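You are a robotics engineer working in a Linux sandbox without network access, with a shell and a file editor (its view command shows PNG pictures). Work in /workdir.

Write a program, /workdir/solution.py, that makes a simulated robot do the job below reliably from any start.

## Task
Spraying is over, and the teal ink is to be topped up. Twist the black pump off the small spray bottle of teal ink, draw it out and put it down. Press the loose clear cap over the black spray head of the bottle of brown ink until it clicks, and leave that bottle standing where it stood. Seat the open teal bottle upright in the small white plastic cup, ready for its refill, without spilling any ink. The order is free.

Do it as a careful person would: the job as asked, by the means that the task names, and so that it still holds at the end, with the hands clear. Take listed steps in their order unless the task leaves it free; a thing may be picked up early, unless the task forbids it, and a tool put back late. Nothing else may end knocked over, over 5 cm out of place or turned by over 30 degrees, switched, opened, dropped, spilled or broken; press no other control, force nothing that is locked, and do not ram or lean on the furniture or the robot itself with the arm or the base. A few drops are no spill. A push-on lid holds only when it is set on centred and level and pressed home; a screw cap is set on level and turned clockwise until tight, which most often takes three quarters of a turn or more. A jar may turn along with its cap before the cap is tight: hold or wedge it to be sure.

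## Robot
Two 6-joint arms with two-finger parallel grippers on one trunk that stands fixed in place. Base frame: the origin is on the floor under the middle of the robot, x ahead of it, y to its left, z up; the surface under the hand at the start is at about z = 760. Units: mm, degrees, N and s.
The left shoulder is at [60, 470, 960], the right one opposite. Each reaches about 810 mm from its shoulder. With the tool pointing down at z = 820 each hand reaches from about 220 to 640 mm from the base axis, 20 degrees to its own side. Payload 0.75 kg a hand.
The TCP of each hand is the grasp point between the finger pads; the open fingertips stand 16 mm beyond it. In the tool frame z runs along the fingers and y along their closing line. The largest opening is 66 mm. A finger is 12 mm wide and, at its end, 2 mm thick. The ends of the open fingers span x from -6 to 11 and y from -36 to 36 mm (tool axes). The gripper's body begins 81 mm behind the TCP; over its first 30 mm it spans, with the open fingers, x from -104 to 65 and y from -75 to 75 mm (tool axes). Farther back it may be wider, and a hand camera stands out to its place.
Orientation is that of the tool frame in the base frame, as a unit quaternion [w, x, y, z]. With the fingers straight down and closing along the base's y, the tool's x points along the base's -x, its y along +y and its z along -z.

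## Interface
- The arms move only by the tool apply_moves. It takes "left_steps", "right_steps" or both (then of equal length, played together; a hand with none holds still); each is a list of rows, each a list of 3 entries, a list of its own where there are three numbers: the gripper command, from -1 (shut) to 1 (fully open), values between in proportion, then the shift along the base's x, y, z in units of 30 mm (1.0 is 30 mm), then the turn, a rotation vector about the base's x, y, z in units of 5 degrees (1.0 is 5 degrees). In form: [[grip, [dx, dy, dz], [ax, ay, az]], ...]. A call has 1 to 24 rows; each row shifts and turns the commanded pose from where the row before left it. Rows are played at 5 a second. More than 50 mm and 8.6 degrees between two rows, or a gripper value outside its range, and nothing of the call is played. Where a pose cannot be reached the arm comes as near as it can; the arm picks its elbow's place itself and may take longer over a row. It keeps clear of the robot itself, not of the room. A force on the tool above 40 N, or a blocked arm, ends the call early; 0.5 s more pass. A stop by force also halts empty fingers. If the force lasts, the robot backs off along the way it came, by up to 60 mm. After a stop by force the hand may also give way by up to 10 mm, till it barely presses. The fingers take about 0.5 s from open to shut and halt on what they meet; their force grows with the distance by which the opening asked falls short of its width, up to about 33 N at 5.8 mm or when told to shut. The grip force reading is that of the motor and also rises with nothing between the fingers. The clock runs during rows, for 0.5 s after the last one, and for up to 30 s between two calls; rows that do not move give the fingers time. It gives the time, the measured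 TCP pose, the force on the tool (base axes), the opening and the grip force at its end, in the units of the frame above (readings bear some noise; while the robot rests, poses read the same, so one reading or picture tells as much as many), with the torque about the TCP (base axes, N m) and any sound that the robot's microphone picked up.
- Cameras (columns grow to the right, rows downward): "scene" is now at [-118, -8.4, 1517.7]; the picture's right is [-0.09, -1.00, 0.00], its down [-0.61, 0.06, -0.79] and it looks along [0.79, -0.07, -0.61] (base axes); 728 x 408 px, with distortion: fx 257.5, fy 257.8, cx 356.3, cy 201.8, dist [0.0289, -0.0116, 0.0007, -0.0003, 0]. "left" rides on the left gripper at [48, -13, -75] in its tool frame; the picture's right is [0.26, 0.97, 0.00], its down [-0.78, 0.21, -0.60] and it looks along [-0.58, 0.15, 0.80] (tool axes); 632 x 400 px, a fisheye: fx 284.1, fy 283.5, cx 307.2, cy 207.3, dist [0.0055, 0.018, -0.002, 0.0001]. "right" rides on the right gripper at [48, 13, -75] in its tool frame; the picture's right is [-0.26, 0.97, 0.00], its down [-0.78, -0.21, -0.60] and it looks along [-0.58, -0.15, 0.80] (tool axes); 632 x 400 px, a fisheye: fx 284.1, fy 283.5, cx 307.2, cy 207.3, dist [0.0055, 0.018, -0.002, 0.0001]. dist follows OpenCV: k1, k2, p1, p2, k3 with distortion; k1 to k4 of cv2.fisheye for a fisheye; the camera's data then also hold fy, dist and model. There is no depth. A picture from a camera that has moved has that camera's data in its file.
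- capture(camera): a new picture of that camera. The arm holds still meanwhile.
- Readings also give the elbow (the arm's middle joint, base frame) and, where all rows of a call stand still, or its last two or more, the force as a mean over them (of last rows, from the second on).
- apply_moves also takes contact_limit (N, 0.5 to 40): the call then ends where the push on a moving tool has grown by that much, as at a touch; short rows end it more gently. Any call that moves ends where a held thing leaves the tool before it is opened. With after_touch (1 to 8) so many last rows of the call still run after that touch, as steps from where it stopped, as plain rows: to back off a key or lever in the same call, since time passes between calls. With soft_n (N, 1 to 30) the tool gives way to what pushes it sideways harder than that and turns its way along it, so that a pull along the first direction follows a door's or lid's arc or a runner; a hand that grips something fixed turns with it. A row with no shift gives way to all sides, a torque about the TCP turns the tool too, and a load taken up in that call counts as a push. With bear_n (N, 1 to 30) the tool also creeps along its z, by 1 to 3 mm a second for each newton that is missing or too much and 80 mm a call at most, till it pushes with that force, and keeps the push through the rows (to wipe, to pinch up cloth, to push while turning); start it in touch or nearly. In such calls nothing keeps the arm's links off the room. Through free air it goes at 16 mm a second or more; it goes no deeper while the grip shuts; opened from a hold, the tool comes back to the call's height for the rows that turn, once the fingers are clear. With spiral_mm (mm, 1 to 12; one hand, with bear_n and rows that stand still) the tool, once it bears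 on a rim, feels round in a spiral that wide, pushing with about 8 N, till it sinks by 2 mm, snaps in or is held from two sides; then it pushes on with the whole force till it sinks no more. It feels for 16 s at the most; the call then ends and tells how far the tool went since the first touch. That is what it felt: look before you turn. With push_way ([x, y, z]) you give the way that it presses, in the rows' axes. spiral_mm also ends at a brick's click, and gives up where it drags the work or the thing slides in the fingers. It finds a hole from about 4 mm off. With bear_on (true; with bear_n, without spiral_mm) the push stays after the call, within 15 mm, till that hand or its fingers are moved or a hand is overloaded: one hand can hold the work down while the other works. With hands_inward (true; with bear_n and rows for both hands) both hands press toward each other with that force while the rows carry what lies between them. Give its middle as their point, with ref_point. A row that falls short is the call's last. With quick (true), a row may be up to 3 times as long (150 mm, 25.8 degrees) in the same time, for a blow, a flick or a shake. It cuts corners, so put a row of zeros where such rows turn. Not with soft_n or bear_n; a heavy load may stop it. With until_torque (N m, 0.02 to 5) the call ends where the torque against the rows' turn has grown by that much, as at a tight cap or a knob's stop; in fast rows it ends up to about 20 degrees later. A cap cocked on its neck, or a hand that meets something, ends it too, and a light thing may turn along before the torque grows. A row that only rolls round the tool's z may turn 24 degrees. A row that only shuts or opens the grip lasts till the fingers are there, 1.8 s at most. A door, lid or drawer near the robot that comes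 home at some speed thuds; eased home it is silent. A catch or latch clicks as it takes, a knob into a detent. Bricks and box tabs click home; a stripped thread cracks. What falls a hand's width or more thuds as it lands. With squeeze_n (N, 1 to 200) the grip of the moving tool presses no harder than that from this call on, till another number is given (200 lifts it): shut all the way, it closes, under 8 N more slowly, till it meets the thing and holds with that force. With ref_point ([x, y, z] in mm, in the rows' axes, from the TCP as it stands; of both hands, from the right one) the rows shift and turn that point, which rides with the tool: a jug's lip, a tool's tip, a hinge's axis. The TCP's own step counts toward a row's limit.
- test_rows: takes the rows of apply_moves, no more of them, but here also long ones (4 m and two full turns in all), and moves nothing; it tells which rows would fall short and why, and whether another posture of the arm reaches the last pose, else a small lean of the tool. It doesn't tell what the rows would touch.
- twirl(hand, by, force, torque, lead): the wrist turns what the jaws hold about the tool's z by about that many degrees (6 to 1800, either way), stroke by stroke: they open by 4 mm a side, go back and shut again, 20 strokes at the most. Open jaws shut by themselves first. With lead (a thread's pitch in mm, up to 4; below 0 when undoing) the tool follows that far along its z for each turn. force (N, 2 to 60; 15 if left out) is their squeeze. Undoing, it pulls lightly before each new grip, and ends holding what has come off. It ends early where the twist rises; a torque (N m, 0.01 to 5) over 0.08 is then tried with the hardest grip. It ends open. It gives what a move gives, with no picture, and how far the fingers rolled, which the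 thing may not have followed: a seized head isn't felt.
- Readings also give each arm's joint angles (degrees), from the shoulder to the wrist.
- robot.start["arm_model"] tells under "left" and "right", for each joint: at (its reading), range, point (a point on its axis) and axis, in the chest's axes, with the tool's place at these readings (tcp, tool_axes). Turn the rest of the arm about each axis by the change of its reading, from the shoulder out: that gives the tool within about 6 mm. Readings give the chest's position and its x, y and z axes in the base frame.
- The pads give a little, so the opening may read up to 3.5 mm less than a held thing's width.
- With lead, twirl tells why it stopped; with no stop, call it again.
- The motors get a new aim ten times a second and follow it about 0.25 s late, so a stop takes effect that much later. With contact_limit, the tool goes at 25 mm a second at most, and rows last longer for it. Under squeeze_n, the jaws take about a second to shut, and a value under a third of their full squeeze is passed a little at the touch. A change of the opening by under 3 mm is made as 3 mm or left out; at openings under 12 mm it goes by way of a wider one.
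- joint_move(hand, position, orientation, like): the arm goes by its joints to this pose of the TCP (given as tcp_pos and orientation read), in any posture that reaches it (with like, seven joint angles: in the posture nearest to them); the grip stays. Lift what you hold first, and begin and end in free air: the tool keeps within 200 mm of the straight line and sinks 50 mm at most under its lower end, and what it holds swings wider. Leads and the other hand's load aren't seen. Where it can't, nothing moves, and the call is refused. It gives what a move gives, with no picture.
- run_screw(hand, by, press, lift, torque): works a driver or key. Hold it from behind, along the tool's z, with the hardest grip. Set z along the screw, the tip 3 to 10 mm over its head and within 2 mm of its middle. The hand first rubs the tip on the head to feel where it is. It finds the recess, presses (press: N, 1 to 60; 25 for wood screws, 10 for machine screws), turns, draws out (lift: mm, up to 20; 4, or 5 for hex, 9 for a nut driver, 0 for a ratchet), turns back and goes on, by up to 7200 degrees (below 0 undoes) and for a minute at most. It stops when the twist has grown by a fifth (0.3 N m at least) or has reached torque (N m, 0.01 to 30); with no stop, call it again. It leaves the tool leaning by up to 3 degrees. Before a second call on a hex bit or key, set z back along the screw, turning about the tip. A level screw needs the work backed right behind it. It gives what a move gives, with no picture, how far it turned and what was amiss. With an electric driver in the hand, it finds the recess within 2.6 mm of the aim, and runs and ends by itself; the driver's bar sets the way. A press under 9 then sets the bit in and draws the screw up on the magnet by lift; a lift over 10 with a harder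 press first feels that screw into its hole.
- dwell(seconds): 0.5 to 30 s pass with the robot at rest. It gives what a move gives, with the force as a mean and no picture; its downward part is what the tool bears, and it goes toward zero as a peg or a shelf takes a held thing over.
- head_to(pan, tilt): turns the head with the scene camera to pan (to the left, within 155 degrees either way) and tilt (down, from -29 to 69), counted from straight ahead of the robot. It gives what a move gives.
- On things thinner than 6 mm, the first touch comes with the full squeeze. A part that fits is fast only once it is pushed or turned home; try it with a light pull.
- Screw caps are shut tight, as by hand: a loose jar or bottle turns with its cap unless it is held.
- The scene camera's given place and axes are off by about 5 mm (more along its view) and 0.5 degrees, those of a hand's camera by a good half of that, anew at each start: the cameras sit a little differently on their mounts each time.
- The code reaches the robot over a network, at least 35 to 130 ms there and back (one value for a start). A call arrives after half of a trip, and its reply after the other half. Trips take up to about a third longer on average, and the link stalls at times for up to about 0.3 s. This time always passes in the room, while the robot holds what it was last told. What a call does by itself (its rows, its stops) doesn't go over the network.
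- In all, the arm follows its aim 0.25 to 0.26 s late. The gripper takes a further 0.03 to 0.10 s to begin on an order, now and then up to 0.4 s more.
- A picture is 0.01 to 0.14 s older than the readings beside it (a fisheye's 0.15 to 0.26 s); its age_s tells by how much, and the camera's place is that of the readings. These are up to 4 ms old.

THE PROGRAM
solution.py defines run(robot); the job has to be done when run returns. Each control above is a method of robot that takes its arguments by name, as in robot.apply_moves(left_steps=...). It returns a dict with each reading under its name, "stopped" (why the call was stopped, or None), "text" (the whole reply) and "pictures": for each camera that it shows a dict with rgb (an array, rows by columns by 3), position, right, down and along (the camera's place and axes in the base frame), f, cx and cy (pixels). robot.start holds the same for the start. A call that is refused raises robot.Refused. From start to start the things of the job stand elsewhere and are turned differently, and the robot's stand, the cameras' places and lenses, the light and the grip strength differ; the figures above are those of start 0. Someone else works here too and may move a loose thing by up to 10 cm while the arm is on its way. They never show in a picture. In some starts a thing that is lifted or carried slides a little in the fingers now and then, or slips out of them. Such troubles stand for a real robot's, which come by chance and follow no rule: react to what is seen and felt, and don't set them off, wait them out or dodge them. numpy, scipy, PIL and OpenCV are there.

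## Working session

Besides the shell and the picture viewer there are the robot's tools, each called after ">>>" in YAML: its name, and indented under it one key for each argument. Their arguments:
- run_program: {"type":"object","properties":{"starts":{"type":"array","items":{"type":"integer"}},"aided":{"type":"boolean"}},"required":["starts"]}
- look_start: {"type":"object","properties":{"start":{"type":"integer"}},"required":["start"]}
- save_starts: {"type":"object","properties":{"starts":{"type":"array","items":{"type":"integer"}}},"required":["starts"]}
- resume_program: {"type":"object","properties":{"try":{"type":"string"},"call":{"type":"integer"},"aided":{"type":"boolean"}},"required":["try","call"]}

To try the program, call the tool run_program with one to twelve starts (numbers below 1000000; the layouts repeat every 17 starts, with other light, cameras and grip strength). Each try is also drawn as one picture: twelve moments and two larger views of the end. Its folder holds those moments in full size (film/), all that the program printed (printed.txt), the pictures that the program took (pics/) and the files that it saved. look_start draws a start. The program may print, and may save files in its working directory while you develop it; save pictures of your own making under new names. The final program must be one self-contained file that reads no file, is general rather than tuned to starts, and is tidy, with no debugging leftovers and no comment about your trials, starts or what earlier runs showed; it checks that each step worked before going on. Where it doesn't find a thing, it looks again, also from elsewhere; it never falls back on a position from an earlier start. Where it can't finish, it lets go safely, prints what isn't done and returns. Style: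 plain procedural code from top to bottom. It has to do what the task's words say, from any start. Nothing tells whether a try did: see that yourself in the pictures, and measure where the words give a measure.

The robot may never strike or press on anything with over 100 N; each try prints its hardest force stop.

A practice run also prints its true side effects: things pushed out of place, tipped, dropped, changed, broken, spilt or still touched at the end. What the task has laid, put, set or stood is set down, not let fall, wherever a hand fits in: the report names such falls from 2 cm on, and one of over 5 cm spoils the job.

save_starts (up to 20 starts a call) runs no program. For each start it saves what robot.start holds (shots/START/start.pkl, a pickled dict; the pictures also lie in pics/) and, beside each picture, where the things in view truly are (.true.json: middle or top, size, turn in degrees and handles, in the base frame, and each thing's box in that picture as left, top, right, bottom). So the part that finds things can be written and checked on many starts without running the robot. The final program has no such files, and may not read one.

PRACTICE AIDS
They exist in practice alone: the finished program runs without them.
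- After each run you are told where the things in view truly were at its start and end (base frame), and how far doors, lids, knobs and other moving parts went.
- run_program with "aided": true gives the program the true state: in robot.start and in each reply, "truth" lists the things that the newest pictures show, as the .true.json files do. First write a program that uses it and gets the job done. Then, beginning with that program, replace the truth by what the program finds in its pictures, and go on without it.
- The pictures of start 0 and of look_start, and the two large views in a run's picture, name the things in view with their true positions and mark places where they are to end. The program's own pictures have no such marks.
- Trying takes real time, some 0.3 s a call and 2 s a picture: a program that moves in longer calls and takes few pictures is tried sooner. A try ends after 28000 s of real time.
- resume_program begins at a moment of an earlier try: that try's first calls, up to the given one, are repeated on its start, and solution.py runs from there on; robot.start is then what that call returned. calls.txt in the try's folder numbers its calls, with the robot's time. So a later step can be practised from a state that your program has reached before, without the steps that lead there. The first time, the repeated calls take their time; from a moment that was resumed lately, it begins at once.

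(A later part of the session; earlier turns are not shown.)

```bash
cd /workdir && cat src/40_see.py src/45_bare.py
```

```text
# ---------------------------------------------------------------- seeing the things

def wall(low, high, radius, shade, top_radius=None, count=6):
    """Edge samples on both outlines of a round wall: height, radius, azimuth, kind, shade."""
    return [(z, r, side, 0, shade) for side in (-90, 90)
            for z, r in zip(np.linspace(low, high, count), np.linspace(radius, top_radius or radius, count))]


def arc(height, radius, first, last, shade, count=9):
    """Edge samples on a ring, with the azimuth counted from the camera's side."""
    return [(height, radius, azimuth, 1, shade) for azimuth in np.linspace(first, last, count)]


# Shade is 1 where the wall's inside or what is above a ring is the darker, -1 the reverse, 0 unknown.
BODY = arc(47.6, 15.2, -65, 65, 1) + arc(50, 15, -65, 65, -1) + arc(14.4, 15.2, -65, 65, -1) + wall(14, 48, 15.1, 0)
COLLAR = wall(66.5, 79.5, 13.6, 1, count=8) + arc(65.3, 13.4, -70, 70, 1, 11)
HEAD = wall(94, 103, 7, 1) + arc(104.5, 6.4, 110, 250, -1)
LABEL_FROM_ABOVE = arc(14.4, 15.2, -50, 50, -1, 7) + arc(47.6, 15.2, -50, 50, 1, 7)
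PUMP_FROM_ABOVE = (arc(65.3, 13.4, -50, 50, 1, 11) + arc(81, 12, -50, 50, -1, 11)
                   + arc(104.5, 6.8, 100, 260, -1, 11) + arc(111.5, 10.9, 130, 230, 0, 7))
SHAPES = {name: np.array(samples) for name, samples in {
    "brown": BODY + COLLAR + HEAD + wall(82, 87, 10.1, 1, count=3),
    "teal": BODY + COLLAR + HEAD + wall(84, 110, 11.3, 0, count=4) + arc(111.5, 10.7, 110, 250, 0, 6),
    "body": BODY + arc(11, 15, -65, 65, 0),
    "cap": wall(2, 29, 11.4, 0, count=12) + arc(0, 11.1, -75, 75, 0, 10) + arc(30.6, 11.1, 0, 345, 0, 24),
    "cup": wall(6, 52, 23.9, 0, 31.3, 8) + arc(55.8, 31.1, 0, 348, 0, 30) + arc(0.5, 23.2, -60, 60, 0, 6),
    "head": HEAD + arc(104.8, 6.8, 100, 260, -1, 11),
    "held cap": arc(0, 11.4, -65, 65, 0, 18) + arc(0, 10.6, 130, 230, 0, 6) + arc(31, 11.2, -50, 50, 0, 8)
    + arc(31, 11.3, 115, 245, 0, 18),
    "held teal": LABEL_FROM_ABOVE + PUMP_FROM_ABOVE,
    "held pump": PUMP_FROM_ABOVE,
}.items()}
# Scores that a thing has to reach in a search from afar, and in one close picture.
SURE = {"brown": 0.35, "teal": 0.35, "body": 0.35, "cap": 0.55, "cup": 0.5}
SURE_CLOSE = {"brown": 0.6, "teal": 0.6, "body": 0.55, "cap": 0.85, "cup": 0.9}
INK = {"brown": 1, "teal": -1, "body": -1}


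def view_mask(view):
    """1 where the picture shows the room, 0 where it shows the hand's own fingers or nothing."""
    if "mask" in view:
        return view["mask"]
    rows, columns = view["grey"].shape
    mask = np.zeros((rows, columns), np.uint8)
    mask[2:-2, 2:-2] = 1
    if view["camera"] != "scene":
        y, x = np.mgrid[:rows, :columns]
        mask[np.hypot(x - view["picture"]["cx"], y - view["picture"]["cy"]) > 305] = 0
        mount = mounted(*state["mount"][view["camera"]], state["camera_fix"][view["camera"]])
        for side in (-1, 1):
            pixels = project(view, finger_outline(view["opening"], side), mount)
            cv2.fillConvexPoly(mask, cv2.convexHull(np.round(pixels).astype(np.int32)), 0)
    view["mask"] = cv2.erode(mask, np.ones((3, 3))).astype(np.float32)
    return view["mask"]


def unmasked(view):
    """The view with the fingers' part of the picture kept, for looking at what lies between them."""
    return {key: view[key] for key in ("picture", "place")} | {"mask": np.ones_like(view["grey"])}


def slopes(view, blur):
    """Gradients of the logarithmic picture along columns and rows, for each colour; 0 where it is masked."""
    image = cv2.log(cv2.GaussianBlur(colours(view), (0, 0), blur) + 20)
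    return [cv2.Sobel(image, -1, dx, 1 - dx, ksize=1, scale=1.25 * blur) * view_mask(view)[..., None] for dx in (1, 0)]


def edge_points(shape, feet, axes, eye):
    """Places and directions of a shape's edge samples, for many feet and axes, as seen from the eye."""
    height, radius, azimuth, ring, _ = shape.T
    away = eye - feet
    level = away - (away * axes).sum(-1, keepdims=True) * axes
    distance = np.linalg.norm(level, axis=-1, keepdims=True)
    front = unit(level)[:, None]
    across = np.cross(axes, unit(level))[:, None]
    grazing = np.sign(azimuth) * np.arccos(np.minimum(radius / distance, 1))
    angle = np.where(ring > 0, np.radians(azimuth), grazing)[..., None]
    outward = np.cos(angle) * front + np.sin(angle) * across
    points = feet[:, None] + height[:, None] * axes[:, None] + radius[:, None] * outward
    darker = np.where(ring[:, None] > 0, axes[:, None], -outward)
    along = np.where(ring[:, None] > 0, np.cos(angle) * across - np.sin(angle) * front, axes[:, None])
    return points, along, darker


def edge_score(view, shape, feet, axes, blur):
    """How well the picture's edges fit the shape at each of these poses, and how much of it is in view."""
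    points, along, darker = edge_points(shape, feet, np.broadcast_to(axes, feet.shape), view["place"][0])
    pixels = project(view, points)
    tangent = unit(project(view, points + 0.5 * along) - pixels)
    normal = tangent[..., ::-1] * [1, -1]
    normal *= np.sign(((project(view, points + 0.5 * darker) - pixels) * normal).sum(-1, keepdims=True))
    dx, dy = (sample(gradient, pixels) for gradient in slopes(view, blur))
    over = dx * normal[..., :1] + dy * normal[..., 1:]
    beside = dx * tangent[..., :1] + dy * tangent[..., 1:]
    size = np.linalg.norm(over, axis=-1)
    fit = np.where(shape[:, 4] == 0, size, -shape[:, 4] * over.sum(-1) / np.sqrt(3))
    softness = np.where(shape[:, 4] == 0, 0.04, 0.15)
    score = np.arcsinh(fit / softness) - np.arcsinh(np.linalg.norm(beside, axis=-1) / softness)
    return score.mean(-1), sample(view_mask(view), pixels).mean(-1)


def fit_shape(views, shape, foot, axis=UP, shifts=np.eye(3)[:2] * 4, leans=()):
    """Search round a pose, along the given shifts of the foot and leans of the axis, for the best fit."""
    random = np.random.default_rng(0)
    ways = np.array([np.r_[way, 0, 0, 0] for way in shifts] + [np.r_[way] for way in leans])
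    best, spread = np.zeros(len(ways)), np.eye(len(ways))
    for blur in (2.0, 2.0, 1.0, 1.0, 1.0, 1.0):
        tries = best + random.normal(size=(150 * len(ways), len(ways))) @ spread
        tries[0] = best
        poses = np.r_[foot, axis] + tries @ ways
        score = np.mean([edge_score(view, shape, poses[:, :3], unit(poses[:, 3:]), blur)[0] for view in views], 0)
        elite = tries[np.argsort(0.02 * (tries ** 2).sum(1) - score)[:12]]
        best = elite[0]
        spread = np.linalg.cholesky((elite - best).T @ (elite - best) / 8 + 0.04 * spread.T @ spread).T
    found = np.r_[foot, axis] + best @ ways
    return found[:3], unit(found[3:]), score.max()


def mean_score(views, shape, feet, blur):
    """The edge score of standing places over the views that show them; near views count for more."""
    total, weights = np.zeros(len(feet)), np.zeros(len(feet))
    for view in views:
        near = 1 / (1 + (np.linalg.norm(feet - view["place"][0], axis=1) / 380) ** 4)
        seen = (sample(view_mask(view), project(view, feet + shape[:, 0].mean() * UP)) > 0.5) & (near > 0.08)
        if seen.any():
            score, shown = edge_score(view, shape, feet[seen], UP, blur)
            total[seen] += near[seen] * score
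            weights[seen] += near[seen] * shown
    return total / (weights + 0.1 * len(views) ** 0.8)


def ink_tint(views, foot):
    """Above 0 where the ink and the label's rings are redder than the table, below 0 where they are teal."""
    rings, tints = np.array(arc(6, 15, -40, 40, 0) + arc(48.8, 15.1, -40, 40, 0)), []
    for view in views:
        pixels = project(view, edge_points(rings, foot[None], UP[None], view["place"][0])[0][0])
        red, green, _ = cv2.split(colours(view))
        redness = (red - green) / (red + green + 10)
        table = np.percentile(redness[view["grey"] > np.percentile(view["grey"], 60)], 75)
        tints += list(sample(redness, pixels)[sample(view_mask(view), pixels) > 0.99] - table)
    return np.mean(tints) if tints else 0.0


def search(name, views, centre, half):
    """Where a thing stands within a square of the table, or None."""
    shape = SHAPES[name]
    step = 4.0 if half > 200 else 2.5
    grid = table_grid(centre, half, step)
    reach = np.min([np.linalg.norm((grid - SHOULDER[hand])[..., :2], axis=-1) for hand in HANDS], 0)
    inside = (reach < 790) & (grid[..., 0] > PLATFORM_FRONT)
    for other, foot in state["things"].items():
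        if other != name and other in SHAPES:
            inside &= np.linalg.norm(grid - foot, axis=-1) > 20
    scores = np.full(inside.shape, -1.0, np.float32)
    scores[inside] = mean_score(views, shape[::len(shape) // 14], grid[inside], 1.5)
    peaks = inside & (scores >= cv2.dilate(scores, np.ones((5, 5))))
    places = grid[peaks][np.argsort(-scores[peaks])[:40], None] + table_grid((0, 0), 0.75 * step, step / 4, 0).reshape(-1, 3)
    scores = mean_score(views, shape, places.reshape(-1, 3), 1.0).reshape(len(places), -1)
    for best in np.argsort(-scores.max(1)):
        foot, score = places[best, scores[best].argmax()], scores[best].max()
        DEBUG2("search", name, foot, score, ink_tint(views, foot) if name in INK else "", "next", np.sort(scores.max(1))[::-1][:4])
        if score < SURE[name]:
            break
        if name not in INK or INK[name] * ink_tint(views, foot) > 0:
            return foot
    return None


def hidden(view, points, name):
    """Which points of the table a standing thing hides from a view."""
    (radius, height), foot, eye = BULK[name], state["things"][name], view["place"][0]
    ray = (points - eye)[..., :2]
    part = np.clip(ray @ (foot - eye)[:2] / (ray ** 2).sum(-1), 1 - height / (eye[2] - TABLE), 1)
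    return np.linalg.norm(eye[:2] + part[..., None] * ray - foot[:2], axis=-1) < radius + 8


def map_table(views, centre):
    """For a grid on the table, the distance to the nearest edge, print or thing that is not of the job."""
    step = 3.0
    grid = table_grid(centre, 480, step)
    nearest = np.min([np.linalg.norm(grid - foot, axis=-1) - BULK[name][0] for name, foot in state["things"].items()], 0)
    odd, seen = np.zeros(nearest.shape), np.zeros(nearest.shape)
    for view in views:
        pixels = project(view, grid)
        shown = (sample(view_mask(view), pixels) > 0.99) & (unit(grid - view["place"][0])[..., 2] < -0.4)
        shown &= ~np.any([hidden(view, grid, name) for name in state["things"]], 0)
        if (shown & (nearest < 70)).sum() < 300:
            continue
        colour = np.log(sample(cv2.GaussianBlur(colours(view), (0, 0), 1.2), pixels) + 15)
        slope = np.linalg.norm(np.gradient(colour.mean(2)), axis=0)
        colour -= np.median(colour[shown & (nearest < 70)], 0)
        odd += shown & ((np.ptp(colour, axis=2) > 0.13) | (np.abs(colour.mean(2)) > 0.5) | (slope > 0.03))
        seen += shown
    taken = ((seen < 2) | (odd >= 0.5 * seen)) & (nearest > 25) | (grid[..., 0] < PLATFORM_FRONT)
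    labels = cv2.connectedComponents(taken.astype(np.uint8))[1]
    taken &= np.bincount(labels.ravel())[labels] * step ** 2 > 250
    labels = cv2.connectedComponents((~taken).astype(np.uint8), connectivity=4)[1]
    bare = np.pad(labels == np.bincount(labels[nearest < 25]).argmax(), 1)
    state["table"] = grid, step * cv2.distanceTransform(bare.astype(np.uint8), cv2.DIST_L2, 5)[1:-1, 1:-1]


def free_spots(room):
    """Points of the bare table with this much room round them, each with the room that it has."""
    spots, rooms = (values[::7, ::7] for values in state["table"])
    for name, foot in state["things"].items():
        rooms = np.minimum(rooms, np.linalg.norm(spots - foot, axis=-1) - BULK[name][0])
    return list(zip(spots[rooms >= room], rooms[rooms >= room]))
```

```bash
cd /workdir && cat src/50_plan.py src/55_moves.py src/60_take.py
```

```text
# ---------------------------------------------------------------- postures

def finger_outline(width, side):
    """Points on one finger in the tool frame, with the fingers this far apart."""
    return np.array([(x, side * (width / 2 + thickness), 16 - back) for back in range(0, 97, 16)
                     for x in (-6 - 0.12 * back, 9 + 0.1 * back) for thickness in (0, 2.5 + 0.4 * back)])


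def hand_outline(width):
    """Points on the whole gripper in its tool frame."""
    points = list(finger_outline(width, -1)) + list(finger_outline(width, 1))
    points += itertools.product((-22, 22), (-75, -50, -25, 0, 25, 50, 75), (-81, -111))
    points += itertools.product((-111, -87, -63, -40), (-22, 0, 22), (-95, -134))
    points += itertools.product((44, 65), (-30, 0, 30), (-68, -100))
    points += itertools.product((-35, 35), (-35, 35), (-150, -200))
    return np.array(points, float)


def clearance(points, skip=()):
    """Least distance of these points from the platform and the standing things."""
    gaps = [np.maximum(points[:, 0] - PLATFORM_FRONT, points[:, 2] - PLATFORM_TOP)]
    for name, foot in state["things"].items():
        if name not in skip:
            radius, height = BULK[name]
            gaps.append(np.maximum(np.linalg.norm((points - foot)[:, :2], axis=1) - radius,
                                   points[:, 2] - foot[2] - height))
    return np.min(gaps)


def posture(hand, position, axes):
    """Motor angles for a pose and their cost, which grows near full stretch and a straight wrist."""
    wrist = position - WRIST_TO_TCP * axes[:, 2]
    stretch = np.linalg.norm(wrist - SHOULDER[hand])
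    if not 170 < stretch < 592:
        return None, np.inf
    q = np.array([-SIDE[hand] * bearing(hand, wrist), 15, 90, 0, 70, 0])
    for _ in range(12):
        now, now_axes, jacobian = forward(hand, q + state["offset"][hand])
        arm = jacobian[:3, :3] + np.cross(WRIST_TO_TCP * now_axes[:, 2], jacobian[3:, :3].T).T
        q[:3] += np.clip(np.degrees(np.linalg.solve(arm, wrist - now + WRIST_TO_TCP * now_axes[:, 2])), -20, 20)
    q[3:] = -state["offset"][hand][3:] + [0, 90, 0]
    _, bent_axes, jacobian = forward(hand, q + state["offset"][hand])
    forearm, down = jacobian[3:, 3], bent_axes[:, 2]
    q[3] += np.degrees(np.arctan2(np.cross(forearm, down) @ axes[:, 2], down @ axes[:, 2]))
    q[4] += angle_between(jacobian[:3, 4] * -1, axes[:, 2]) - 90
    _, now_axes, jacobian = forward(hand, q + state["offset"][hand])
    q[5] += turn_between(now_axes, axes) @ jacobian[3:, 5]
    q = inverse(hand, position, axes, q)
    limits = state["model"][hand]["range"]
    if q is None or np.any(q < limits[:, 0] + 6) or np.any(q > limits[:, 1] - 6):
        return None, np.inf
    return q, max(0, stretch - 535, 260 - stretch) ** 2 / 120 + max(0, 22 - q[4]) ** 2 / 6 + max(0, abs(q[3]) - 60) / 4


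def approach_cost(hand, position, axes, width, skip, rise):
    """Cost of coming straight down on a point with these tool axes."""
    points = position + hand_outline(width) @ axes.T
    gap = clearance(points, skip)
    if gap < 4 or points[:, 2].min() < TABLE + 1:
        return np.inf
    ways = (np.zeros(3), rise * UP, -60 * axes[:, 2])
    return max(0, 25 - gap) ** 2 / 8 + max(posture(hand, position + way, axes)[1] for way in ways)


def plan(hand, stops, width, skip, tilts):
    """The cheapest (cost, tilt, swing) that serves all stops, each given as (position, rise above it)."""
    best = (1e3, 0, 0)
    for tilt in tilts:
        for swing in (0, 20, -20, 40, -40, 60, -60, 90, -90):
            cost = 0.6 * abs(tilt) + abs(swing) / 15
            for position, rise in stops:
                if cost < best[0]:
                    axes = tool_axes(bearing(hand, position) + swing, tilt)
                    cost += approach_cost(hand, position, axes, width, skip, rise)
            best = min(best, (cost, tilt, swing))
    return best


# ---------------------------------------------------------------- moving among the things

def high_point(hand, position, axes):
    """A pose that the arm can take well above this one, drawn in toward the shoulder if need be."""
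    inward = unit((SHOULDER[hand] - position) * [1, 1, 0])
    height = max(position[2], TABLE + (220 if hand in state["held"] else 195))
    options = []
    for way in range(0, 200, 20):
        point = np.r_[(position + way * inward)[:2], height]
        q, cost = posture(hand, point, axes)
        options.append((cost + way / 8, way, point, q))
    cost, _, point, q = min(options)
    if q is None:
        raise Failure("the %s hand cannot get above %s" % (hand, np.round(position)))
    return point, q


def rise(hand):
    position, axes = pose(hand)
    if position[2] < TABLE + 190:
        point = high_point(hand, position, axes)[0]
        if position[2] < TABLE + 130 and np.linalg.norm((point - position)[:2]) > 10:
            move(hand, np.r_[position[:2], TABLE + 140], axes, step=30)
        move(hand, point, axes, step=30)


def reach_over(hand, position, axes):
    """Bring the hand over the things and down to a pose."""
    rise(hand)
    point, q = high_point(hand, position, axes)
    travel(hand, q)
    if position[2] < TABLE + 130 and np.linalg.norm((point - position)[:2]) > 10:
        move(hand, np.r_[position[:2], TABLE + 140], axes, step=30)
    move(hand, position, axes, step=30)


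def clear_away(hand):
    rise(hand)
    park(hand)


def heading(hand, point, swing):
    """The level direction in which a hand faces at a point."""
    yaw = np.radians(bearing(hand, point) + swing)
    return np.array([np.cos(yaw), np.sin(yaw), 0.0])


def stance(hand, point, grip):
    """Tool axes at a point for a grip, which is a tilt and a swing."""
    return tool_axes(bearing(hand, point) + grip[1], grip[0])


def facing(hand):
    return unit(np.cross(pose(hand)[1][:, 1], UP))


# ---------------------------------------------------------------- finding the things again

def look_past_held(hand):
    """A picture in which whatever the hand holds is masked."""
    view = look(hand)
    if holds(hand):
        radius, height = BULK[holds(hand)]
        box = np.array(list(itertools.product((-radius, radius), (-radius, radius), (-3, height + 3))))
        pixels = project(view, held_place(hand)[0] + box)
        cv2.fillConvexPoly(view_mask(view), cv2.convexHull(np.round(pixels).astype(np.int32)), 0)
    return view


def look_over(hand, centre):
    """Pictures of the table round a point, from five places above it, with the hand leaning as it does."""
    rise(hand)
    way = heading(hand, centre, 0)
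    axes = turn(np.degrees(np.cross(facing(hand), way))) @ pose(hand)[1]
    views = []
    for ahead, aside in ((-20, 0), (-80, 70), (-80, -70), (20, -70), (20, 70)):
        point = centre + ahead * way + aside * np.cross(UP, way) - 190 * axes[:, 2]
        point += max(0, 140 - (point - WRIST_TO_TCP * axes[:, 2] - SHOULDER[hand]) @ way) * way
        move(hand, high_point(hand, point, axes)[0], axes, step=25)
        views.append(look_past_held(hand))
    return views


def seek(hand, name, around):
    """Search for a thing round a point, and then farther off and from other sides."""
    views = []
    for half, shift in ((130, (0, 0, 0)), (160, (0, 150, 0)), (200, (0, -150, 0)), (260, (-120, 0, 0)), (320, (120, 0, 0))):
        views += look_over(hand, np.maximum(around + shift, [PLATFORM_FRONT, -np.inf, TABLE]))
        foot = search(name, views, around, half)
        if foot is not None:
            DEBUG("found again", name, foot); TT(name)
            state["things"][name] = foot
            return
    raise Failure("the %s is nowhere to be seen" % name)


def locate(hand, name):
    """Measure a standing thing from where the hand is, and return the view. If it has gone, seek it."""
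    last = state["things"][name]
    view = look(hand)
    foot, _, score = fit_shape([view], SHAPES[name], last)
    DEBUG2("locate", name, foot, foot - last, round(score, 2)); TT(name)
    if score < SURE_CLOSE[name] * (0.7 if np.linalg.norm(foot - last) < 5 else 1.0):
        seek(hand, name, last)
        raise Failure("the %s was not where it had been seen" % name)
    state["things"][name] = foot
    return view


# ---------------------------------------------------------------- taking and putting

def holds(hand):
    """The name of what a hand holds, or None."""
    if hand in state["held"] and opening(hand) < 14:
        held = state["held"].pop(hand)
        print("The %s has slipped out of the %s hand." % (held["name"], hand))
        state["things"][held["name"]] = pose(hand)[0] * [1, 1, 0] + TABLE * UP
    return state["held"][hand]["name"] if hand in state["held"] else None


def held_place(hand):
    """Foot and axis of what a hand holds."""
    if hand not in state["held"]:
        raise Failure("the %s hand is empty" % hand)
    position, axes = pose(hand)
    return position + axes @ state["held"][hand]["foot"], unit(axes @ state["held"][hand]["axis"])


def holding_pose(hand, foot, way, axis=UP):
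    """The tool's pose that gives the held thing this foot and axis, with the hand facing this way."""
    held = state["held"][hand]
    own = unit(held["axis"])
    side = unit(np.cross(axis, way))
    axes = np.column_stack([np.cross(side, axis), side, axis]) @ np.array([np.cross([0, 1, 0], own), [0, 1, 0], own])
    return foot - axes @ held["foot"], axes


def carry(hand, foot, way=None, axis=UP, step=15.0, within=None):
    move(hand, *holding_pose(hand, foot, facing(hand) if way is None else way, axis), step, within)


def creep(hand, foot, slack=0.3):
    """Lower the held thing to a place, or till it touches lightly, keeping it right over that place.

    Only the two shoulder joints and the wrist's bend move, so that the elbow's friction cannot lead it
    astray. A touch shows as the shoulder's command leading by slack more than on the first, free stretch.
    """
    top, free_lead = held_place(hand)[0][2], -np.inf
    for _ in range(70):
        q, now = angles(hand), held_place(hand)[0]
        position, _, jacobian = forward(hand, q + state["offset"][hand])
        lever = np.radians(jacobian[:3] + np.cross(jacobian[3:].T, now - position).T)
        miss, lead, change = foot - now, state["command"][hand][1] - q[1], np.zeros(6)
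        DEBUG2("   creep", np.round(miss, 1), "lead %.2f free %.2f model %.2f" % (lead, free_lead, friction(hand, q)[1, 1]), state["reply"][hand + "_contact_force"][2])
        if top - now[2] < 7:
            free_lead = min(max(free_lead, lead), friction(hand, q)[1, 1] + 0.5)
        if miss[2] > -1 or lead > free_lead + slack:
            return
        if np.linalg.norm(miss[:2]) < (0.8 if lead <= free_lead else 2.0):
            change[1] = CREEP_FORCE * -jacobian[2, 1] / 1000 / STIFFNESS[1]
        change[[0, 4]] = np.linalg.solve(lever[:2, [0, 4]], 0.6 * miss[:2] - lever[:2, 1] * change[1])
        before = state["command"][hand] - q
        nudge(hand, change)
        DEBUG2("   step", *["%.3f" % v for v in np.r_[before, change, state["command"][hand] - q, angles(hand) - q]])


def look_at_held(hand, view=None):
    """Measure how the held thing has slid or turned between the fingers. Returns how far it has sunk."""
    view = view or look(hand)
    name = holds(hand)
    (foot, axis), (position, axes), held = held_place(hand), pose(hand), state["held"][hand]
    shape = SHAPES.get("held " + name, SHAPES["body"])
    if name != "body":
        view = unmasked(view)
    slides = np.arange(-18 if name == "cap" else -30, 2.1, 0.5)
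    scores = edge_score(view, shape, foot + np.outer(slides, axis), axis, 1.5)[0]
    slide = slides[np.argmax(scores + 0.25 * (np.abs(slides) <= 2))]
    fits = [(foot + (slide if abs(slide) > 2 else 0) * axis, axis, scores.max())]
    if name != "cap":
        across = np.cross(axes[:, 1], axis)
        pivot = np.radians(1.0) * np.r_[np.cross(axes[:, 1], foot - position), across]
        for start, spread in ((fits[0][0], 1.2), (foot, 3.0), (foot, 6.0)):
            if len(fits) == 1 or max(fit[2] for fit in fits) < 1.0:
                fits.append(fit_shape([view], shape, start, axis, [spread * axis, spread * across, 0.7 * axes[:, 1]],
                                      [spread * pivot]))
    found, found_axis, score = max(fits[-3:], key=lambda fit: fit[2])
    DEBUG2("held", name, "slid %.1f across %.1f turned %.1f" % ((found - foot) @ axis, (found - foot) @ np.cross(axes[:, 1], axis), angle_between(axis, found_axis)), round(score, 2), len(fits), found, opening(hand), "tool", axes.T @ (found - position)); TT(name)
    if score > 0.65:
        held.update(foot=axes.T @ (found - position), axis=axes.T @ found_axis, sunk=held["sunk"] + (foot - found) @ axis)
    return held["sunk"]


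def clamp(hand, name, foot, squeeze=25, axis=UP):
    """Shut the fingers on a thing and note how it lies in them."""
    reached = set_grip(hand, 0, squeeze)
    show(hand)
    if abs(reached - WIDTH[name]) > 2.7:
        set_grip(hand, GRASP_OPENING)
        raise Failure("the %s hand has shut to %.0f mm, not on the %s" % (hand, reached, name))
    position, axes = pose(hand)
    state["held"][hand] = {"name": name, "foot": axes.T @ (foot - position) * [1, 0, 1],
                           "axis": axes.T @ axis * [1, 0, 1], "sunk": 0.0}
    state["things"].pop(name, None)


def let_go(hand, width):
    """Open a little, so that what clings to a pad is not dragged along, and then to this width."""
    relax(hand)
    if state["held"].pop(hand, None) and width > opening(hand) + 9:
        set_grip(hand, opening(hand) + 5)
    set_grip(hand, width)


def withdraw(hand, top):
    """Go straight up till the fingertips are above this height."""
    position, axes = pose(hand)
    move(hand, np.r_[position[:2], max(position[2], top + 24)], axes, step=10)


def hover(hand, grasp, axes):
    """Bring the open hand to where its camera shows the place of a grasp well."""
    point = grasp - (60 + angle_between(axes[:, 2], -UP)) * axes[:, 2]
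    set_grip(hand, GRASP_OPENING)
    reach_over(hand, np.r_[point[:2], max(point[2], TABLE + 140)], axes)


def take(hand, name, grip):
    """Grasp a standing thing from above."""
    things, above = state["things"], GRASP[name] * UP
    axes = stance(hand, things[name], grip)
    if np.linalg.norm(things[name] + above - pose(hand)[0]) > 35:
        hover(hand, things[name] + above, axes)
    locate(hand, name)
    move(hand, things[name] + above, axes, step=10, within=1.0)
    locate(hand, name)
    if np.linalg.norm(things[name] + above - pose(hand)[0]) > 1.5:
        move(hand, things[name] + above, axes, within=0.8)
    clamp(hand, name, things[name])


def put_down(hand, foot, width):
    """Lower the held thing at this place till it stands, and open to a width."""
    if np.linalg.norm(held_place(hand)[0] - foot) > 16:
        carry(hand, foot + 10 * UP, step=10, within=2.0)
    creep(hand, foot - 25 * UP)
    show(hand); DEBUG2("put", held_place(hand)[0] - foot)
    name = holds(hand)
    let_go(hand, width)
    if name:
        state["things"][name] = foot


def pick_up(hand, name, grip):
    """Take a standing thing and lift it a little; if it slips, set it down and take it afresh."""
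    for _ in range(4):
        take(hand, name, grip)
        foot = held_place(hand)[0]
        carry(hand, foot + 12 * UP, step=6)
        if look_at_held(hand) < 7:
            return
        print("The %s has slid in the fingers; taking it afresh." % name)
        put_down(hand, foot, GRASP_OPENING)
    raise Failure("the %s keeps slipping" % name)


def carry_over(hand, foot, way):
    """Carry the held thing upright over the other things, till it hangs above this place or just short of it."""
    start = held_place(hand)[0]
    height = max(min(start[2], TABLE + 135), foot[2], TABLE + 25)
    if clearance(np.linspace(np.r_[start[:2], height], np.r_[foot[:2], height], 20)) < 35:
        height = max(height, TABLE + 135)
    if start[2] < height - 2:
        carry(hand, np.r_[start[:2], height])
        look_at_held(hand)
    position, axes = holding_pose(hand, np.r_[foot[:2], height], way)
    points = [position - short * heading(hand, position, 0) for short in range(0, 41, 10)]
    move(hand, next((point for point in points if posture(hand, point, axes)[0] is not None), position), axes)
    look_at_held(hand)


def stand_on(hand, spot, way):
    """Stand the held thing on a spot of the table and check that it stands."""
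    name = holds(hand)
    carry_over(hand, spot, way)
    put_down(hand, spot, GRASP_OPENING)
    withdraw(hand, TABLE + BULK[name][1])
    locate(hand, name)


def stand_aside(hand):
    """Stand the held thing on a free spot near by."""
    foot, best = held_place(hand)[0], (np.inf,)
    for cost, *spot in sorted((np.linalg.norm(spot - foot) / 10 + max(0, 70 - room), *spot) for spot, room in free_spots(30)):
        if cost < best[0]:
            aim = holding_pose(hand, np.array(spot), heading(hand, spot, 0))
            best = min(best, (cost + approach_cost(hand, *aim, GRASP_OPENING, (), 130), *spot))
    if best[0] == np.inf:
        raise Failure("there is no free spot for the %s" % holds(hand))
    stand_on(hand, np.array(best[1:]), heading(hand, best[1:], 0))


def free_hands():
    """Get both hands empty and out of the way."""
    leave_meeting()
    for hand in sorted(HANDS, key=lambda hand: pose(hand)[0][2]):
        if holds(hand) in GRASP:
            stand_aside(hand)
        if pose(hand)[0][2] < TABLE + 190:
            set_grip(hand, max(opening(hand), 36))
        clear_away(hand)
```

```bash
cd /workdir && cat src/70_job.py src/80_teal.py src/90_run.py; cat dev/tap.py dev/lib.py dev/ed.py dev/inj.py
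```

```text
# ---------------------------------------------------------------- the cap

def aim_at_head(hand):
    """Where the held cap has to come down, from a picture that shows it together with the spray head."""
    view = locate(hand, "brown")
    look_at_held(hand, view)
    foot, axis = held_place(hand)
    head = fit_shape([view], SHAPES["head"], state["things"]["brown"], shifts=[facing(hand)])[0]
    seen = fit_shape([unmasked(view)], SHAPES["held cap"], foot, axis, shifts=[facing(hand)])[0]
    DEBUG2("aim", head - state["things"]["brown"], seen - foot)
    return head - 0.75 * (seen - foot)


def set_cap_on(hand, grip):
    """Lower the cap over the spray head, without pressing that, and leave it on the pump's seat."""
    pick_up(hand, "cap", grip)
    aim = state["things"]["brown"]
    way = heading(hand, aim, grip[1])
    leaning = unit(UP - np.tan(np.radians(2.5)) * way)
    carry_over(hand, aim + 130 * UP, way)
    for shift in (0.0, -1.0, 1.0):
        for height, within in ((126, None), (116, 1.5)):
            carry(hand, aim + height * UP, way, leaning, within=within)
            aim = aim_at_head(hand) + shift * way
        creep(hand, aim + (HEAD_TOP - 6) * UP, 0.12)
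        look_at_held(hand)
        DEBUG("over", held_place(hand)[0] - aim); TT("cap", "brown")
        if held_place(hand)[0][2] < aim[2] + HEAD_TOP - 3.5:
            creep(hand, aim + (SEAT_TOP - 5) * UP)
            DEBUG2("set", held_place(hand)[0] - aim, held_place(hand)[1]); TT("cap", "brown")
            let_go(hand, 36)
            state["cap loose"] = hand, grip
            return withdraw(hand, aim[2] + 119)
    raise Failure("the cap does not go over the spray head")


def press_cap(hand):
    """Press on the cap's top with the shut fingertips, harder and harder, till it snaps home."""
    top = state["things"]["brown"] + 115 * UP
    axes = pose(hand)[1]
    tip = axes @ (FINGERTIP * [1, 0, 1])
    look(hand); TT("cap", "brown")
    set_grip(hand, 0, 10)
    move(hand, top + 7 * UP - tip, axes, step=5, within=1.0)
    state["heard"] = ""
    follow(hand, line(hand, top - tip, axes, 3), force=2)
    for force in (8, 13, 18, 23, 28, 32):
        if "snap" in state["heard"]:
            break
        q = inverse(hand, np.r_[(top - tip)[:2], pose(hand)[0][2]], axes, angles(hand))
        follow(hand, [q, q], force); DEBUG2("press", force, pose(hand)[0] + tip - top, state["reply"][hand + "_contact_force"])
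    relax(hand)
    withdraw(hand, top[2] + 10)
    set_grip(hand, FULL_OPENING)
    if "snap" not in state["heard"]:
        raise Failure("the cap has not clicked")
    del state["cap loose"]
    locate(hand, "brown"); TT("cap")


def take_cap_back(hand, grip):
    """Lift a cap that has not gone home off the bottle and stand it on the table."""
    things, above = state["things"], (SEAT_TOP + GRASP["cap"]) * UP
    axes = stance(hand, things["brown"], grip)
    hover(hand, things["brown"] + above, axes)
    locate(hand, "brown")
    move(hand, things["brown"] + above, axes, step=8, within=1.0)
    clamp(hand, "cap", things["brown"] + SEAT_TOP * UP)
    del state["cap loose"]
    carry(hand, things["brown"] + 135 * UP, step=5)
    stand_aside(hand)


def cap_brown_bottle():
    things = state["things"]
    free_hands()
    if "cap loose" in state:
        take_cap_back(*state["cap loose"])
        free_hands()
    if "cap" in things:
        stops = [(things["cap"] + GRASP["cap"] * UP, 120), (things["brown"] + (SEAT_TOP + GRASP["cap"]) * UP, 30)]
        cost, *grip, hand = min(plan(hand, stops, GRASP_OPENING, ("cap", "brown"), range(0, 56, 5)) + (hand,) for hand in HANDS)
        DEBUG2("plan", cost, grip, hand)
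        set_cap_on(hand, grip)
        press_cap(hand)


# ---------------------------------------------------------------- the teal bottle

def upright_plan(foot):
    """Cost and grip for the left hand to take the teal bottle with its fingers straight down."""
    return plan("left", [(foot + GRASP["teal"] * UP, 60)], GRASP_OPENING, ("teal",), [0])


def bring_near():
    """Stand the teal bottle where the left hand can take it from straight above."""
    foot, above = state["things"]["teal"], GRASP["teal"] * UP
    spots = [(np.linalg.norm(spot - foot) / 20 + max(0, 80 - room) / 3, tuple(spot)) for spot, room in free_spots(35)
             if 300 < np.linalg.norm((spot - SHOULDER["left"])[:2]) < 540]
    options = []
    for cost, spot in sorted(spots)[:12]:
        spot = np.array(spot)
        cost += 2 * upright_plan(spot)[0]
        for hand in HANDS:
            extra, *grip = plan(hand, [(foot + above, 30), (spot + above, 30)], GRASP_OPENING, ("teal",), range(0, 51, 10))
            options.append((cost + extra, len(options), hand, grip, spot))
    if not options:
        raise Failure("there is no free spot for the teal bottle")
    cost, _, hand, grip, spot = min(options)
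    DEBUG2("relay", cost, hand, grip, spot)
    pick_up(hand, "teal", grip)
    stand_on(hand, spot, heading(hand, spot, grip[1]))
    clear_away(hand)


def meeting_place():
    """Where the two hands can hold the bottle together: its foot, and the right hand's axes."""
    options = []
    for foot in itertools.product((300, 340, 380), (60, 100, 140), (910, 940, 1000)):
        foot = np.array(foot, float)
        axes, upright = tool_axes(bearing("right", foot) + 25, 90, 180), stance("left", foot, (0, 0))
        cost = sum(posture("left", foot + (GRASP["teal"] + rise) * UP, upright)[1] for rise in (0, DRAW))
        for back in (0, 70):
            point = foot + SIDE_GRASP * UP - back * axes[:, 2]
            gap = clearance(point + hand_outline(FULL_OPENING) @ axes.T)
            cost += posture("right", point, axes)[1] + max(0, 30 - gap) ** 2 / 8
        options.append((cost, len(options), foot, axes))
    DEBUG2("meeting", min(options)[:3])
    return min(options)[2:]


def leave_meeting():
    """Open the right hand and draw it back from the place where the hands meet."""
    if "meeting" in state:
        foot, axes = state["meeting"]
        let_go("right", FULL_OPENING)
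        move("right", foot + SIDE_GRASP * UP - 70 * axes[:, 2], axes, step=10)
        move("right", foot + (SIDE_GRASP + 60) * UP - 110 * axes[:, 2], axes)
        del state["meeting"]
        park("right")


def sight_body(hand, foot, axis, spread):
    """Measure foot and axis of the teal bottle, held by the other hand, from this one."""
    view, leans = look(hand), [np.radians(1.5) * np.r_[-30 * way, way] for way in np.eye(3)[:2]]
    for wider in (1, 2, 3):
        *found, score = fit_shape([view], SHAPES["body"], foot, axis, wider * spread * np.eye(3), leans)
        DEBUG2(hand, "sees", found[0], found[0] - foot, found[1], score)
        if score > 0.8:
            return found
    raise Failure("the %s hand does not see the teal bottle" % hand)


def hold_between():
    """Lift the teal bottle by its collar with the left hand and take its body with the right."""
    free_hands()
    if upright_plan(state["things"]["teal"])[0] > 12:
        bring_near()
    pick_up("left", "teal", upright_plan(state["things"]["teal"])[1:])
    foot, axes = meeting_place()
    carry_over("left", foot, heading("left", foot, 0))
    carry("left", foot, heading("left", foot, 0), within=1.5)
    look_at_held("left")
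    foot, axis = held_place("left")
    set_grip("right", FULL_OPENING)
    travel("right", posture("right", foot + (SIDE_GRASP + 60) * UP - 110 * axes[:, 2], axes)[0])
    state["meeting"] = foot, axes
    for back, spread in ((70, 6), (35, 3), (SIDE_DEPTH + 6, 2), (SIDE_DEPTH, 1.5)):
        move("right", foot + SIDE_GRASP * axis - back * axes[:, 2], axes, step=12, within=2.0 if back > 30 else 1.0)
        foot, axis = sight_body("right", foot, axis, spread)
        axes = turn(np.degrees(np.cross(axes[:, 0], axis) @ axes[:, 2]) * axes[:, 2]) @ axes
    clamp("right", "body", foot, axis=axis)
    look_at_held("right")
    (left_foot, left_axis), (foot, axis) = held_place("left"), held_place("right")
    state["between arms"] = left_foot - foot + GRASP["teal"] * (left_axis - axis)
    DEBUG2("gap", state["between arms"])


def offered():
    """Foot and axis of the bottle in the right hand, as the left arm has to aim at it."""
    foot, axis = held_place("right")
    return foot + state["between arms"], axis


def roll(hand, goal, pull=None):
    """Turn the last joint alone; with a pull, the hand draws upward with that force meanwhile."""
    q = angles(hand)
    back, ahead = friction(hand, q)
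    command = q + (back + ahead) / 2
    if pull is not None:
        command[1] = q[1] + back[1]
        command += forward(hand, q)[2][2] / 1000 * pull / STIFFNESS
    play(hand, [np.r_[command[:5], angle] for angle in np.linspace(q[5], goal, int(abs(goal - q[5]) / 8) + 3)[1:]])


def pump_lift():
    """How far the pump in the left hand has risen from its seat on the bottle."""
    DEBUG2("lift", (held_place("left")[0] - offered()[0])[2])
    return (held_place("left")[0] - offered()[0])[2]


def undo_stroke():
    """Take the collar afresh, turn it two thirds of a turn and try whether a light pull lifts it."""
    look_at_held("right")
    let_go("left", 38)
    foot, axis = offered()
    if np.linalg.norm(foot + GRASP["teal"] * axis - pose("left")[0]) > 4:
        move("left", foot + GRASP["teal"] * axis, step=8, within=1.0)
    roll("left", -120)
    clamp("left", "teal", foot, axis=axis)
    roll("left", 120, 2)
    roll("left", 120, 6)
    TT("teal", "pump"); show("left"); show("right")
    if pump_lift() > 5.5:
        look_at_held("right")
        state["held"]["left"]["name"] = "pump"
        look_at_held("left")
        if pump_lift() < 4:
            state["held"]["left"]["name"] = "teal"


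def twist_off():
    """Undo the collar stroke by stroke, till it is loose, and draw the pump out."""
    if holds("left") == "teal" and not holds("right"):
        hold_between()
    for _ in range(4):
        if holds("left") != "pump":
            undo_stroke()
    if holds("left") != "pump":
        set_grip("right", 0)
        raise Failure("the pump has not come loose")
    for _ in range(3):
        if pump_lift() < DRAW - 8:
            move("left", pose("left")[0] + (DRAW - pump_lift()) * UP, step=6)
            look_at_held("left")
    look_at_held("right"); TT("teal", "pump")


def beside(point, axes):
    """A pose of the left hand, swung round its shoulder to the side away from the right hand."""
    swing = turn([0, 0, 20])
    return SHOULDER["left"] + swing @ (point - SHOULDER["left"]), swing @ axes


def pump_spot(height):
    """A free spot for the pump, and the tool's pose there, that the left arm reaches clear of the right."""
    position, axes = pose("right")
    others = np.vstack([position + hand_outline(30) @ axes.T, position + 20 * axes[:, 2]])
    options = []
    for (spot, room), swing in itertools.product(free_spots(40), (0, 30, -30, 60, -60, 90, -90)):
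        axes = stance("left", spot, (50, swing))
        point = spot - 25 * heading("left", spot, swing) + 21 * UP
        wrist = point - WRIST_TO_TCP * axes[:, 2]
        if bearing("left", wrist) > bearing("left", position) + 15 and np.linalg.norm(wrist - SHOULDER["left"]) < 590:
            points = point + hand_outline(45) @ axes.T
            apart = np.linalg.norm((points[:, None] - others)[..., :2], axis=-1).min()
            cost = max(0, 85 - room) / 2 + max(0, 100 - apart) ** 2 / 60 + abs(swing) / 15
            if apart > 40:
                options.append((cost, len(options), spot, point, axes))
    best = (np.inf,)
    for cost, *option in sorted(options):
        if cost < best[0]:
            best = min(best, (cost + approach_cost("left", *option[2:], 45, (), height - TABLE - 21), *option))
    if best[0] == np.inf:
        raise Failure("there is no free spot for the pump")
    DEBUG2("pump spot", best[0], len(options), best[2], best[4][:, 2])
    return best[2:]


def pump_in_sight():
    """Whether the left hand's camera shows the black pump lying round its spot."""
    view = look("left")
    pixels = project(view, table_grid(state["things"]["pump"], 70, 2, TABLE + 13))
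    black = sample(view["grey"], pixels) < 0.35 * np.percentile(view["grey"], 75)
    DEBUG2("pump in sight", (black & (sample(view_mask(view), pixels) > 0.99)).sum()); TT("pump")
    return (black & (sample(view_mask(view), pixels) > 0.99)).sum() > 80


def lay_pump_down():
    """Lean the pump over, set the end of its tube on the table and lower the collar after it."""
    height = state["meeting"][0][2] + 160
    if holds("left"):
        spot, point, axes = pump_spot(height)
        position = pose("left")[0]
        if position[2] < height:
            move("left", np.r_[position[:2], height])
        elif np.linalg.norm((position - state["meeting"][0])[:2]) < 60:
            move("left", *beside(*pose("left")))
        travel("left", posture("left", np.r_[point[:2], height], axes)[0])
        move("left", point + 60 * UP, axes)
        move("left", point + (30 + 0.6 * look_at_held("left")) * UP, axes, step=8)
        set_grip("left", 0, 8)
        move("left", point, axes, step=4); show("left")
        let_go("left", 45)
        state["things"]["pump"] = spot
        move("left", point + 30 * UP, axes, step=8)
    seen = pump_in_sight()
    move("left", np.r_[pose("left")[0][:2], height])
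    if not seen:
        above = np.r_[state["things"]["pump"][:2], height]
        travel("left", high_point("left", above, stance("left", above, (0, 0)))[1])
        if not pump_in_sight():
            state["undone"].append("laying the pump down (it is not seen on its spot)")


def cup_plan(stops=()):
    """Cost and grip for the left hand to stand the open bottle in the cup."""
    stops = [(state["things"]["cup"] + (CUP_FLOOR + GRASP["body"]) * UP, 90), *stops]
    return plan("left", stops, 38, ("cup", "body"), range(0, 36, 5))


def take_over():
    """Pass the open bottle from the right hand to the left, which takes it by its shoulder."""
    if holds("right"):
        look_at_held("right")
        foot, axis = offered()
        grasp = foot + GRASP["body"] * axis
        axes = turn(np.degrees(np.cross(UP, axis))) @ stance("left", grasp, (cup_plan()[1], 0))
        let_go("left", GRASP_OPENING)
        if np.linalg.norm((pose("left")[0] - grasp)[:2]) > 30:
            rise("left")
            travel("left", posture("left", *beside(grasp + 90 * UP, axes))[0])
        move("left", grasp + 80 * UP, axes)
        move("left", grasp + 25 * UP, axes, step=8, within=1.5)
        move("left", grasp, axes, step=8, within=0.8)
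        clamp("left", "body", foot, axis=axis)
    leave_meeting()
    look_at_held("left"); TT("teal")


def seat_in_cup():
    """Stand the open bottle in the cup; if the grip does not suit the cup's place, by way of the table."""
    things = state["things"]
    if holds("left"):
        ways = [heading("left", things["cup"], swing) for swing in (0, 20, -20, 40, -40, 60, -60, 90, -90)]
        costs = [approach_cost("left", *holding_pose("left", things["cup"] + CUP_FLOOR * UP, way), 38, ("cup",), 90)
                 for way in ways]
        DEBUG2("cup costs", np.array(costs))
        if min(costs) > 40:
            stand_aside("left")
        way = ways[np.argmin(costs + 0.3 * np.arange(len(ways)))]
    if not holds("left") and "body" in things:
        grip = cup_plan([(things["body"] + GRASP["body"] * UP, 60)])[1:]
        pick_up("left", "body", grip)
        way = heading("left", things["cup"], grip[1])
    if holds("left"):
        carry_over("left", things["cup"] + 80 * UP, way)
        for height, within in ((80, 1.5), (40, 1.0)):
            carry("left", things["cup"] + height * UP, way, step=10, within=within)
            look_at_held("left", locate("left", "cup"))
        put_down("left", things["cup"] + CUP_FLOOR * UP + 1.5 * way, 33.5)
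        things.pop("body", None)
        withdraw("left", TABLE + 85)
        set_grip("left", FULL_OPENING)
    view = locate("left", "cup")
    foot, _, score = fit_shape([view], SHAPES["body"], things["cup"] + CUP_FLOOR * UP)
    DEBUG("seated", foot - things["cup"], score); TT("teal", "cup")
    if score < 0.45 or np.linalg.norm(foot - things["cup"]) > 12:
        raise Failure("the teal bottle is not seen standing in the cup")


# ---------------------------------------------------------------- the job

def look_round():
    """Calibrate the arms and cameras, find the things and map the free table."""
    centre, mat = work_centre()
    views = survey(centre)
    calibrate(views, (centre + mat) / 2)
    names = ("brown", "teal", "cup", "cap")
    for name in names:
        foot = search(name, views[1:], centre, 420)
        if foot is not None:
            state["things"][name] = foot
    for name in names:
        if name not in state["things"]:
            hand = min(HANDS, key=lambda hand: np.linalg.norm(centre - SHOULDER[hand]) - 100 * SIDE[hand])
            reach_over(hand, centre + 220 * UP, stance(hand, centre, (15, 0)))
            seek(hand, name, centre)
            clear_away(hand)
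    map_table(views[1:], centre)


STEPS = [(look_round, "finding the things"),
         (cap_brown_bottle, "capping the brown bottle"),
         (hold_between, "taking hold of the teal bottle"),
         (twist_off, "twisting the pump off"),
         (lay_pump_down, "laying the pump down"),
         (take_over, "passing the open bottle to the left hand"),
         (seat_in_cup, "seating the teal bottle in the cup")]


def attempt(step, tries):
    """Do a step, and again after a mishap. Returns whether it worked."""
    for _ in range(tries):
        try:
            step()
            return True
        except (Failure, state["robot"].Refused) as trouble:
            print("Trouble: %s." % trouble); DEBUG2("TROUBLE", trouble); TT("teal", "brown", "cap", "cup", "pump")
    return False


def wind_up():
    """Put down whatever the hands still hold, and draw them away."""
    if holds("left") == "pump":
        attempt(lay_pump_down, 1)
    if holds("right") == "body":
        attempt(take_over, 2)
    if holds("right") != "body" and "work_bearing" in state:
        attempt(free_hands, 2)


def run(robot, first=0):
    if not first: begin(robot)
    done = first
    while done < len(STEPS) and attempt(STEPS[done][0], 5):
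        done += 1
        checkpoint(str(done))
    wind_up()
    undone = state["undone"] + [words for _, words in STEPS[done:]]
    print("Not done: %s." % ", ".join(undone) if undone else "The job is done.")


# ---- development wrapper
import pickle as _pickle, time as _time
_LOG = []
TRUTH = {}
TIPW = 2.0
def DEBUG(*a):
    np.set_printoptions(precision=2, suppress=True, linewidth=200)
    DEBUG2(*a)
    print("[%.0f #%d]" % (state["reply"].get("clock", 0), len(_LOG)), *a)
def DEBUG2(*a):
    _FINE.append('[%.0f #%d] ' % (state['reply'].get('clock', 0), len(_LOG)) + ' '.join(map(str, a)))
_FINE = []
def _note(o):
    for t in o.get('truth') or []:
        if 'size' in t and 'centre' in t: TRUTH[t['name']] = t
class _Tap:
    def __init__(s, robot):
        s.r = robot; s.start = robot.start; s.Refused = robot.Refused
        _LOG.append(('start', {}, robot.start)); _note(robot.start)
    def __getattr__(s, n):
        f = getattr(s.r, n)
        def g(**k):
            o = f(**k); _LOG.append((n, k, o)); _note(o)
            if n != 'capture':
                extra = [l for l in o['text'].split('\n') if l and not l.startswith(('left_', 'right_', 'chest', 'head pan', 'clock', 'left joints', 'right joints'))]
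                if extra: DEBUG('  TEXT', n, extra)
            return o
        return g
_run = run
def run(robot):
    try:
        _run(_Tap(robot))
    finally:
        _pickle.dump(_LOG, open('log.pkl', 'wb'))
        _pickle.dump({k: state.get(k) for k in ('offset', 'camera_fix', 'mount', 'things', 'model')}, open('state.pkl', 'wb'))
        open('fine.txt', 'w').write('\n'.join(_FINE))
        print('cpu', _time.process_time())
NAMES={'teal':'teal ink mister','brown':'brown ink mister','cap':'brown ink mister clear overcap','cup':'mixing cup','pump':'teal ink mister pump collar','body':'teal ink mister'}
def TT(*names):
    DEBUG2('   truth',[(n,t['centre'],t.get('tilt'),t.get('yaw')) for n in names for t in [TRUTH.get(NAMES.get(n,n))] if t])
def show(hand):
    r=state['reply']; DEBUG2(hand,'pose',pose(hand)[0],'F',r[hand+'_contact_force'],'T',r[hand+'_torque'],'w',opening(hand),'gf',r[hand+'_grip_force'],'e',angles(hand)-state['command'][hand])
def checkpoint(tag):
    S={k:v for k,v in state.items() if k not in ('robot','views')}
    S['calls']=state.get('calls',0)+len(_LOG)-1
    _pickle.dump(S,open('ck_%s.pkl'%tag,'wb')); DEBUG2('CHECKPOINT',tag,'call',S['calls'])
def restore(robot,run,tag,calls=None):
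    state.clear(); state.update(_pickle.load(open('/workdir/runs/%s/ck_%s.pkl'%(run,tag),'rb'))); state['robot']=robot
    if calls: state['calls']=calls
def sub(f,a,b):
    f='/workdir/src/'+f; s=open(f).read(); assert s.count(a)==1,(f,a,s.count(a)); open(f,'w').write(s.replace(a,b))
def fn(f,name,new):
    """replace a top-level function"""
    import re
    f='/workdir/src/'+f; s=open(f).read(); a=s.index('def %s('%name); m=re.search(r'\n\n\n(?=\S)|\n*\Z',s[a:])
    open(f,'w').write(s[:a]+new.strip('\n')+s[a+m.start():])
def _shift(name, rng):
    t = state['things']
    for _ in range(1000):
        a = rng.uniform(0, 2*np.pi); p = t[name] + rng.uniform(30, 100) * np.array([np.cos(a), np.sin(a), 0])
        if p[0] > 250 and all(np.linalg.norm(p - f) > 50 for n, f in t.items() if n != name): break
    DEBUG('INJECT', name, p - t[name]); t[name] = p
def run(robot):
    begin(robot); rng = np.random.default_rng(int(abs(robot.start['left_tcp_pos'][0]) * 10))
    inj = {1: ['cap', 'brown'], 2: ['teal'], 6: ['cup']}
    done = 0
    while done < len(STEPS):
        for n in inj.get(done, []): _shift(n, rng)
        if not attempt(STEPS[done][0], 5): break
        done += 1; checkpoint(str(done))
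    wind_up()
    print('done', done, state['undone'])
```

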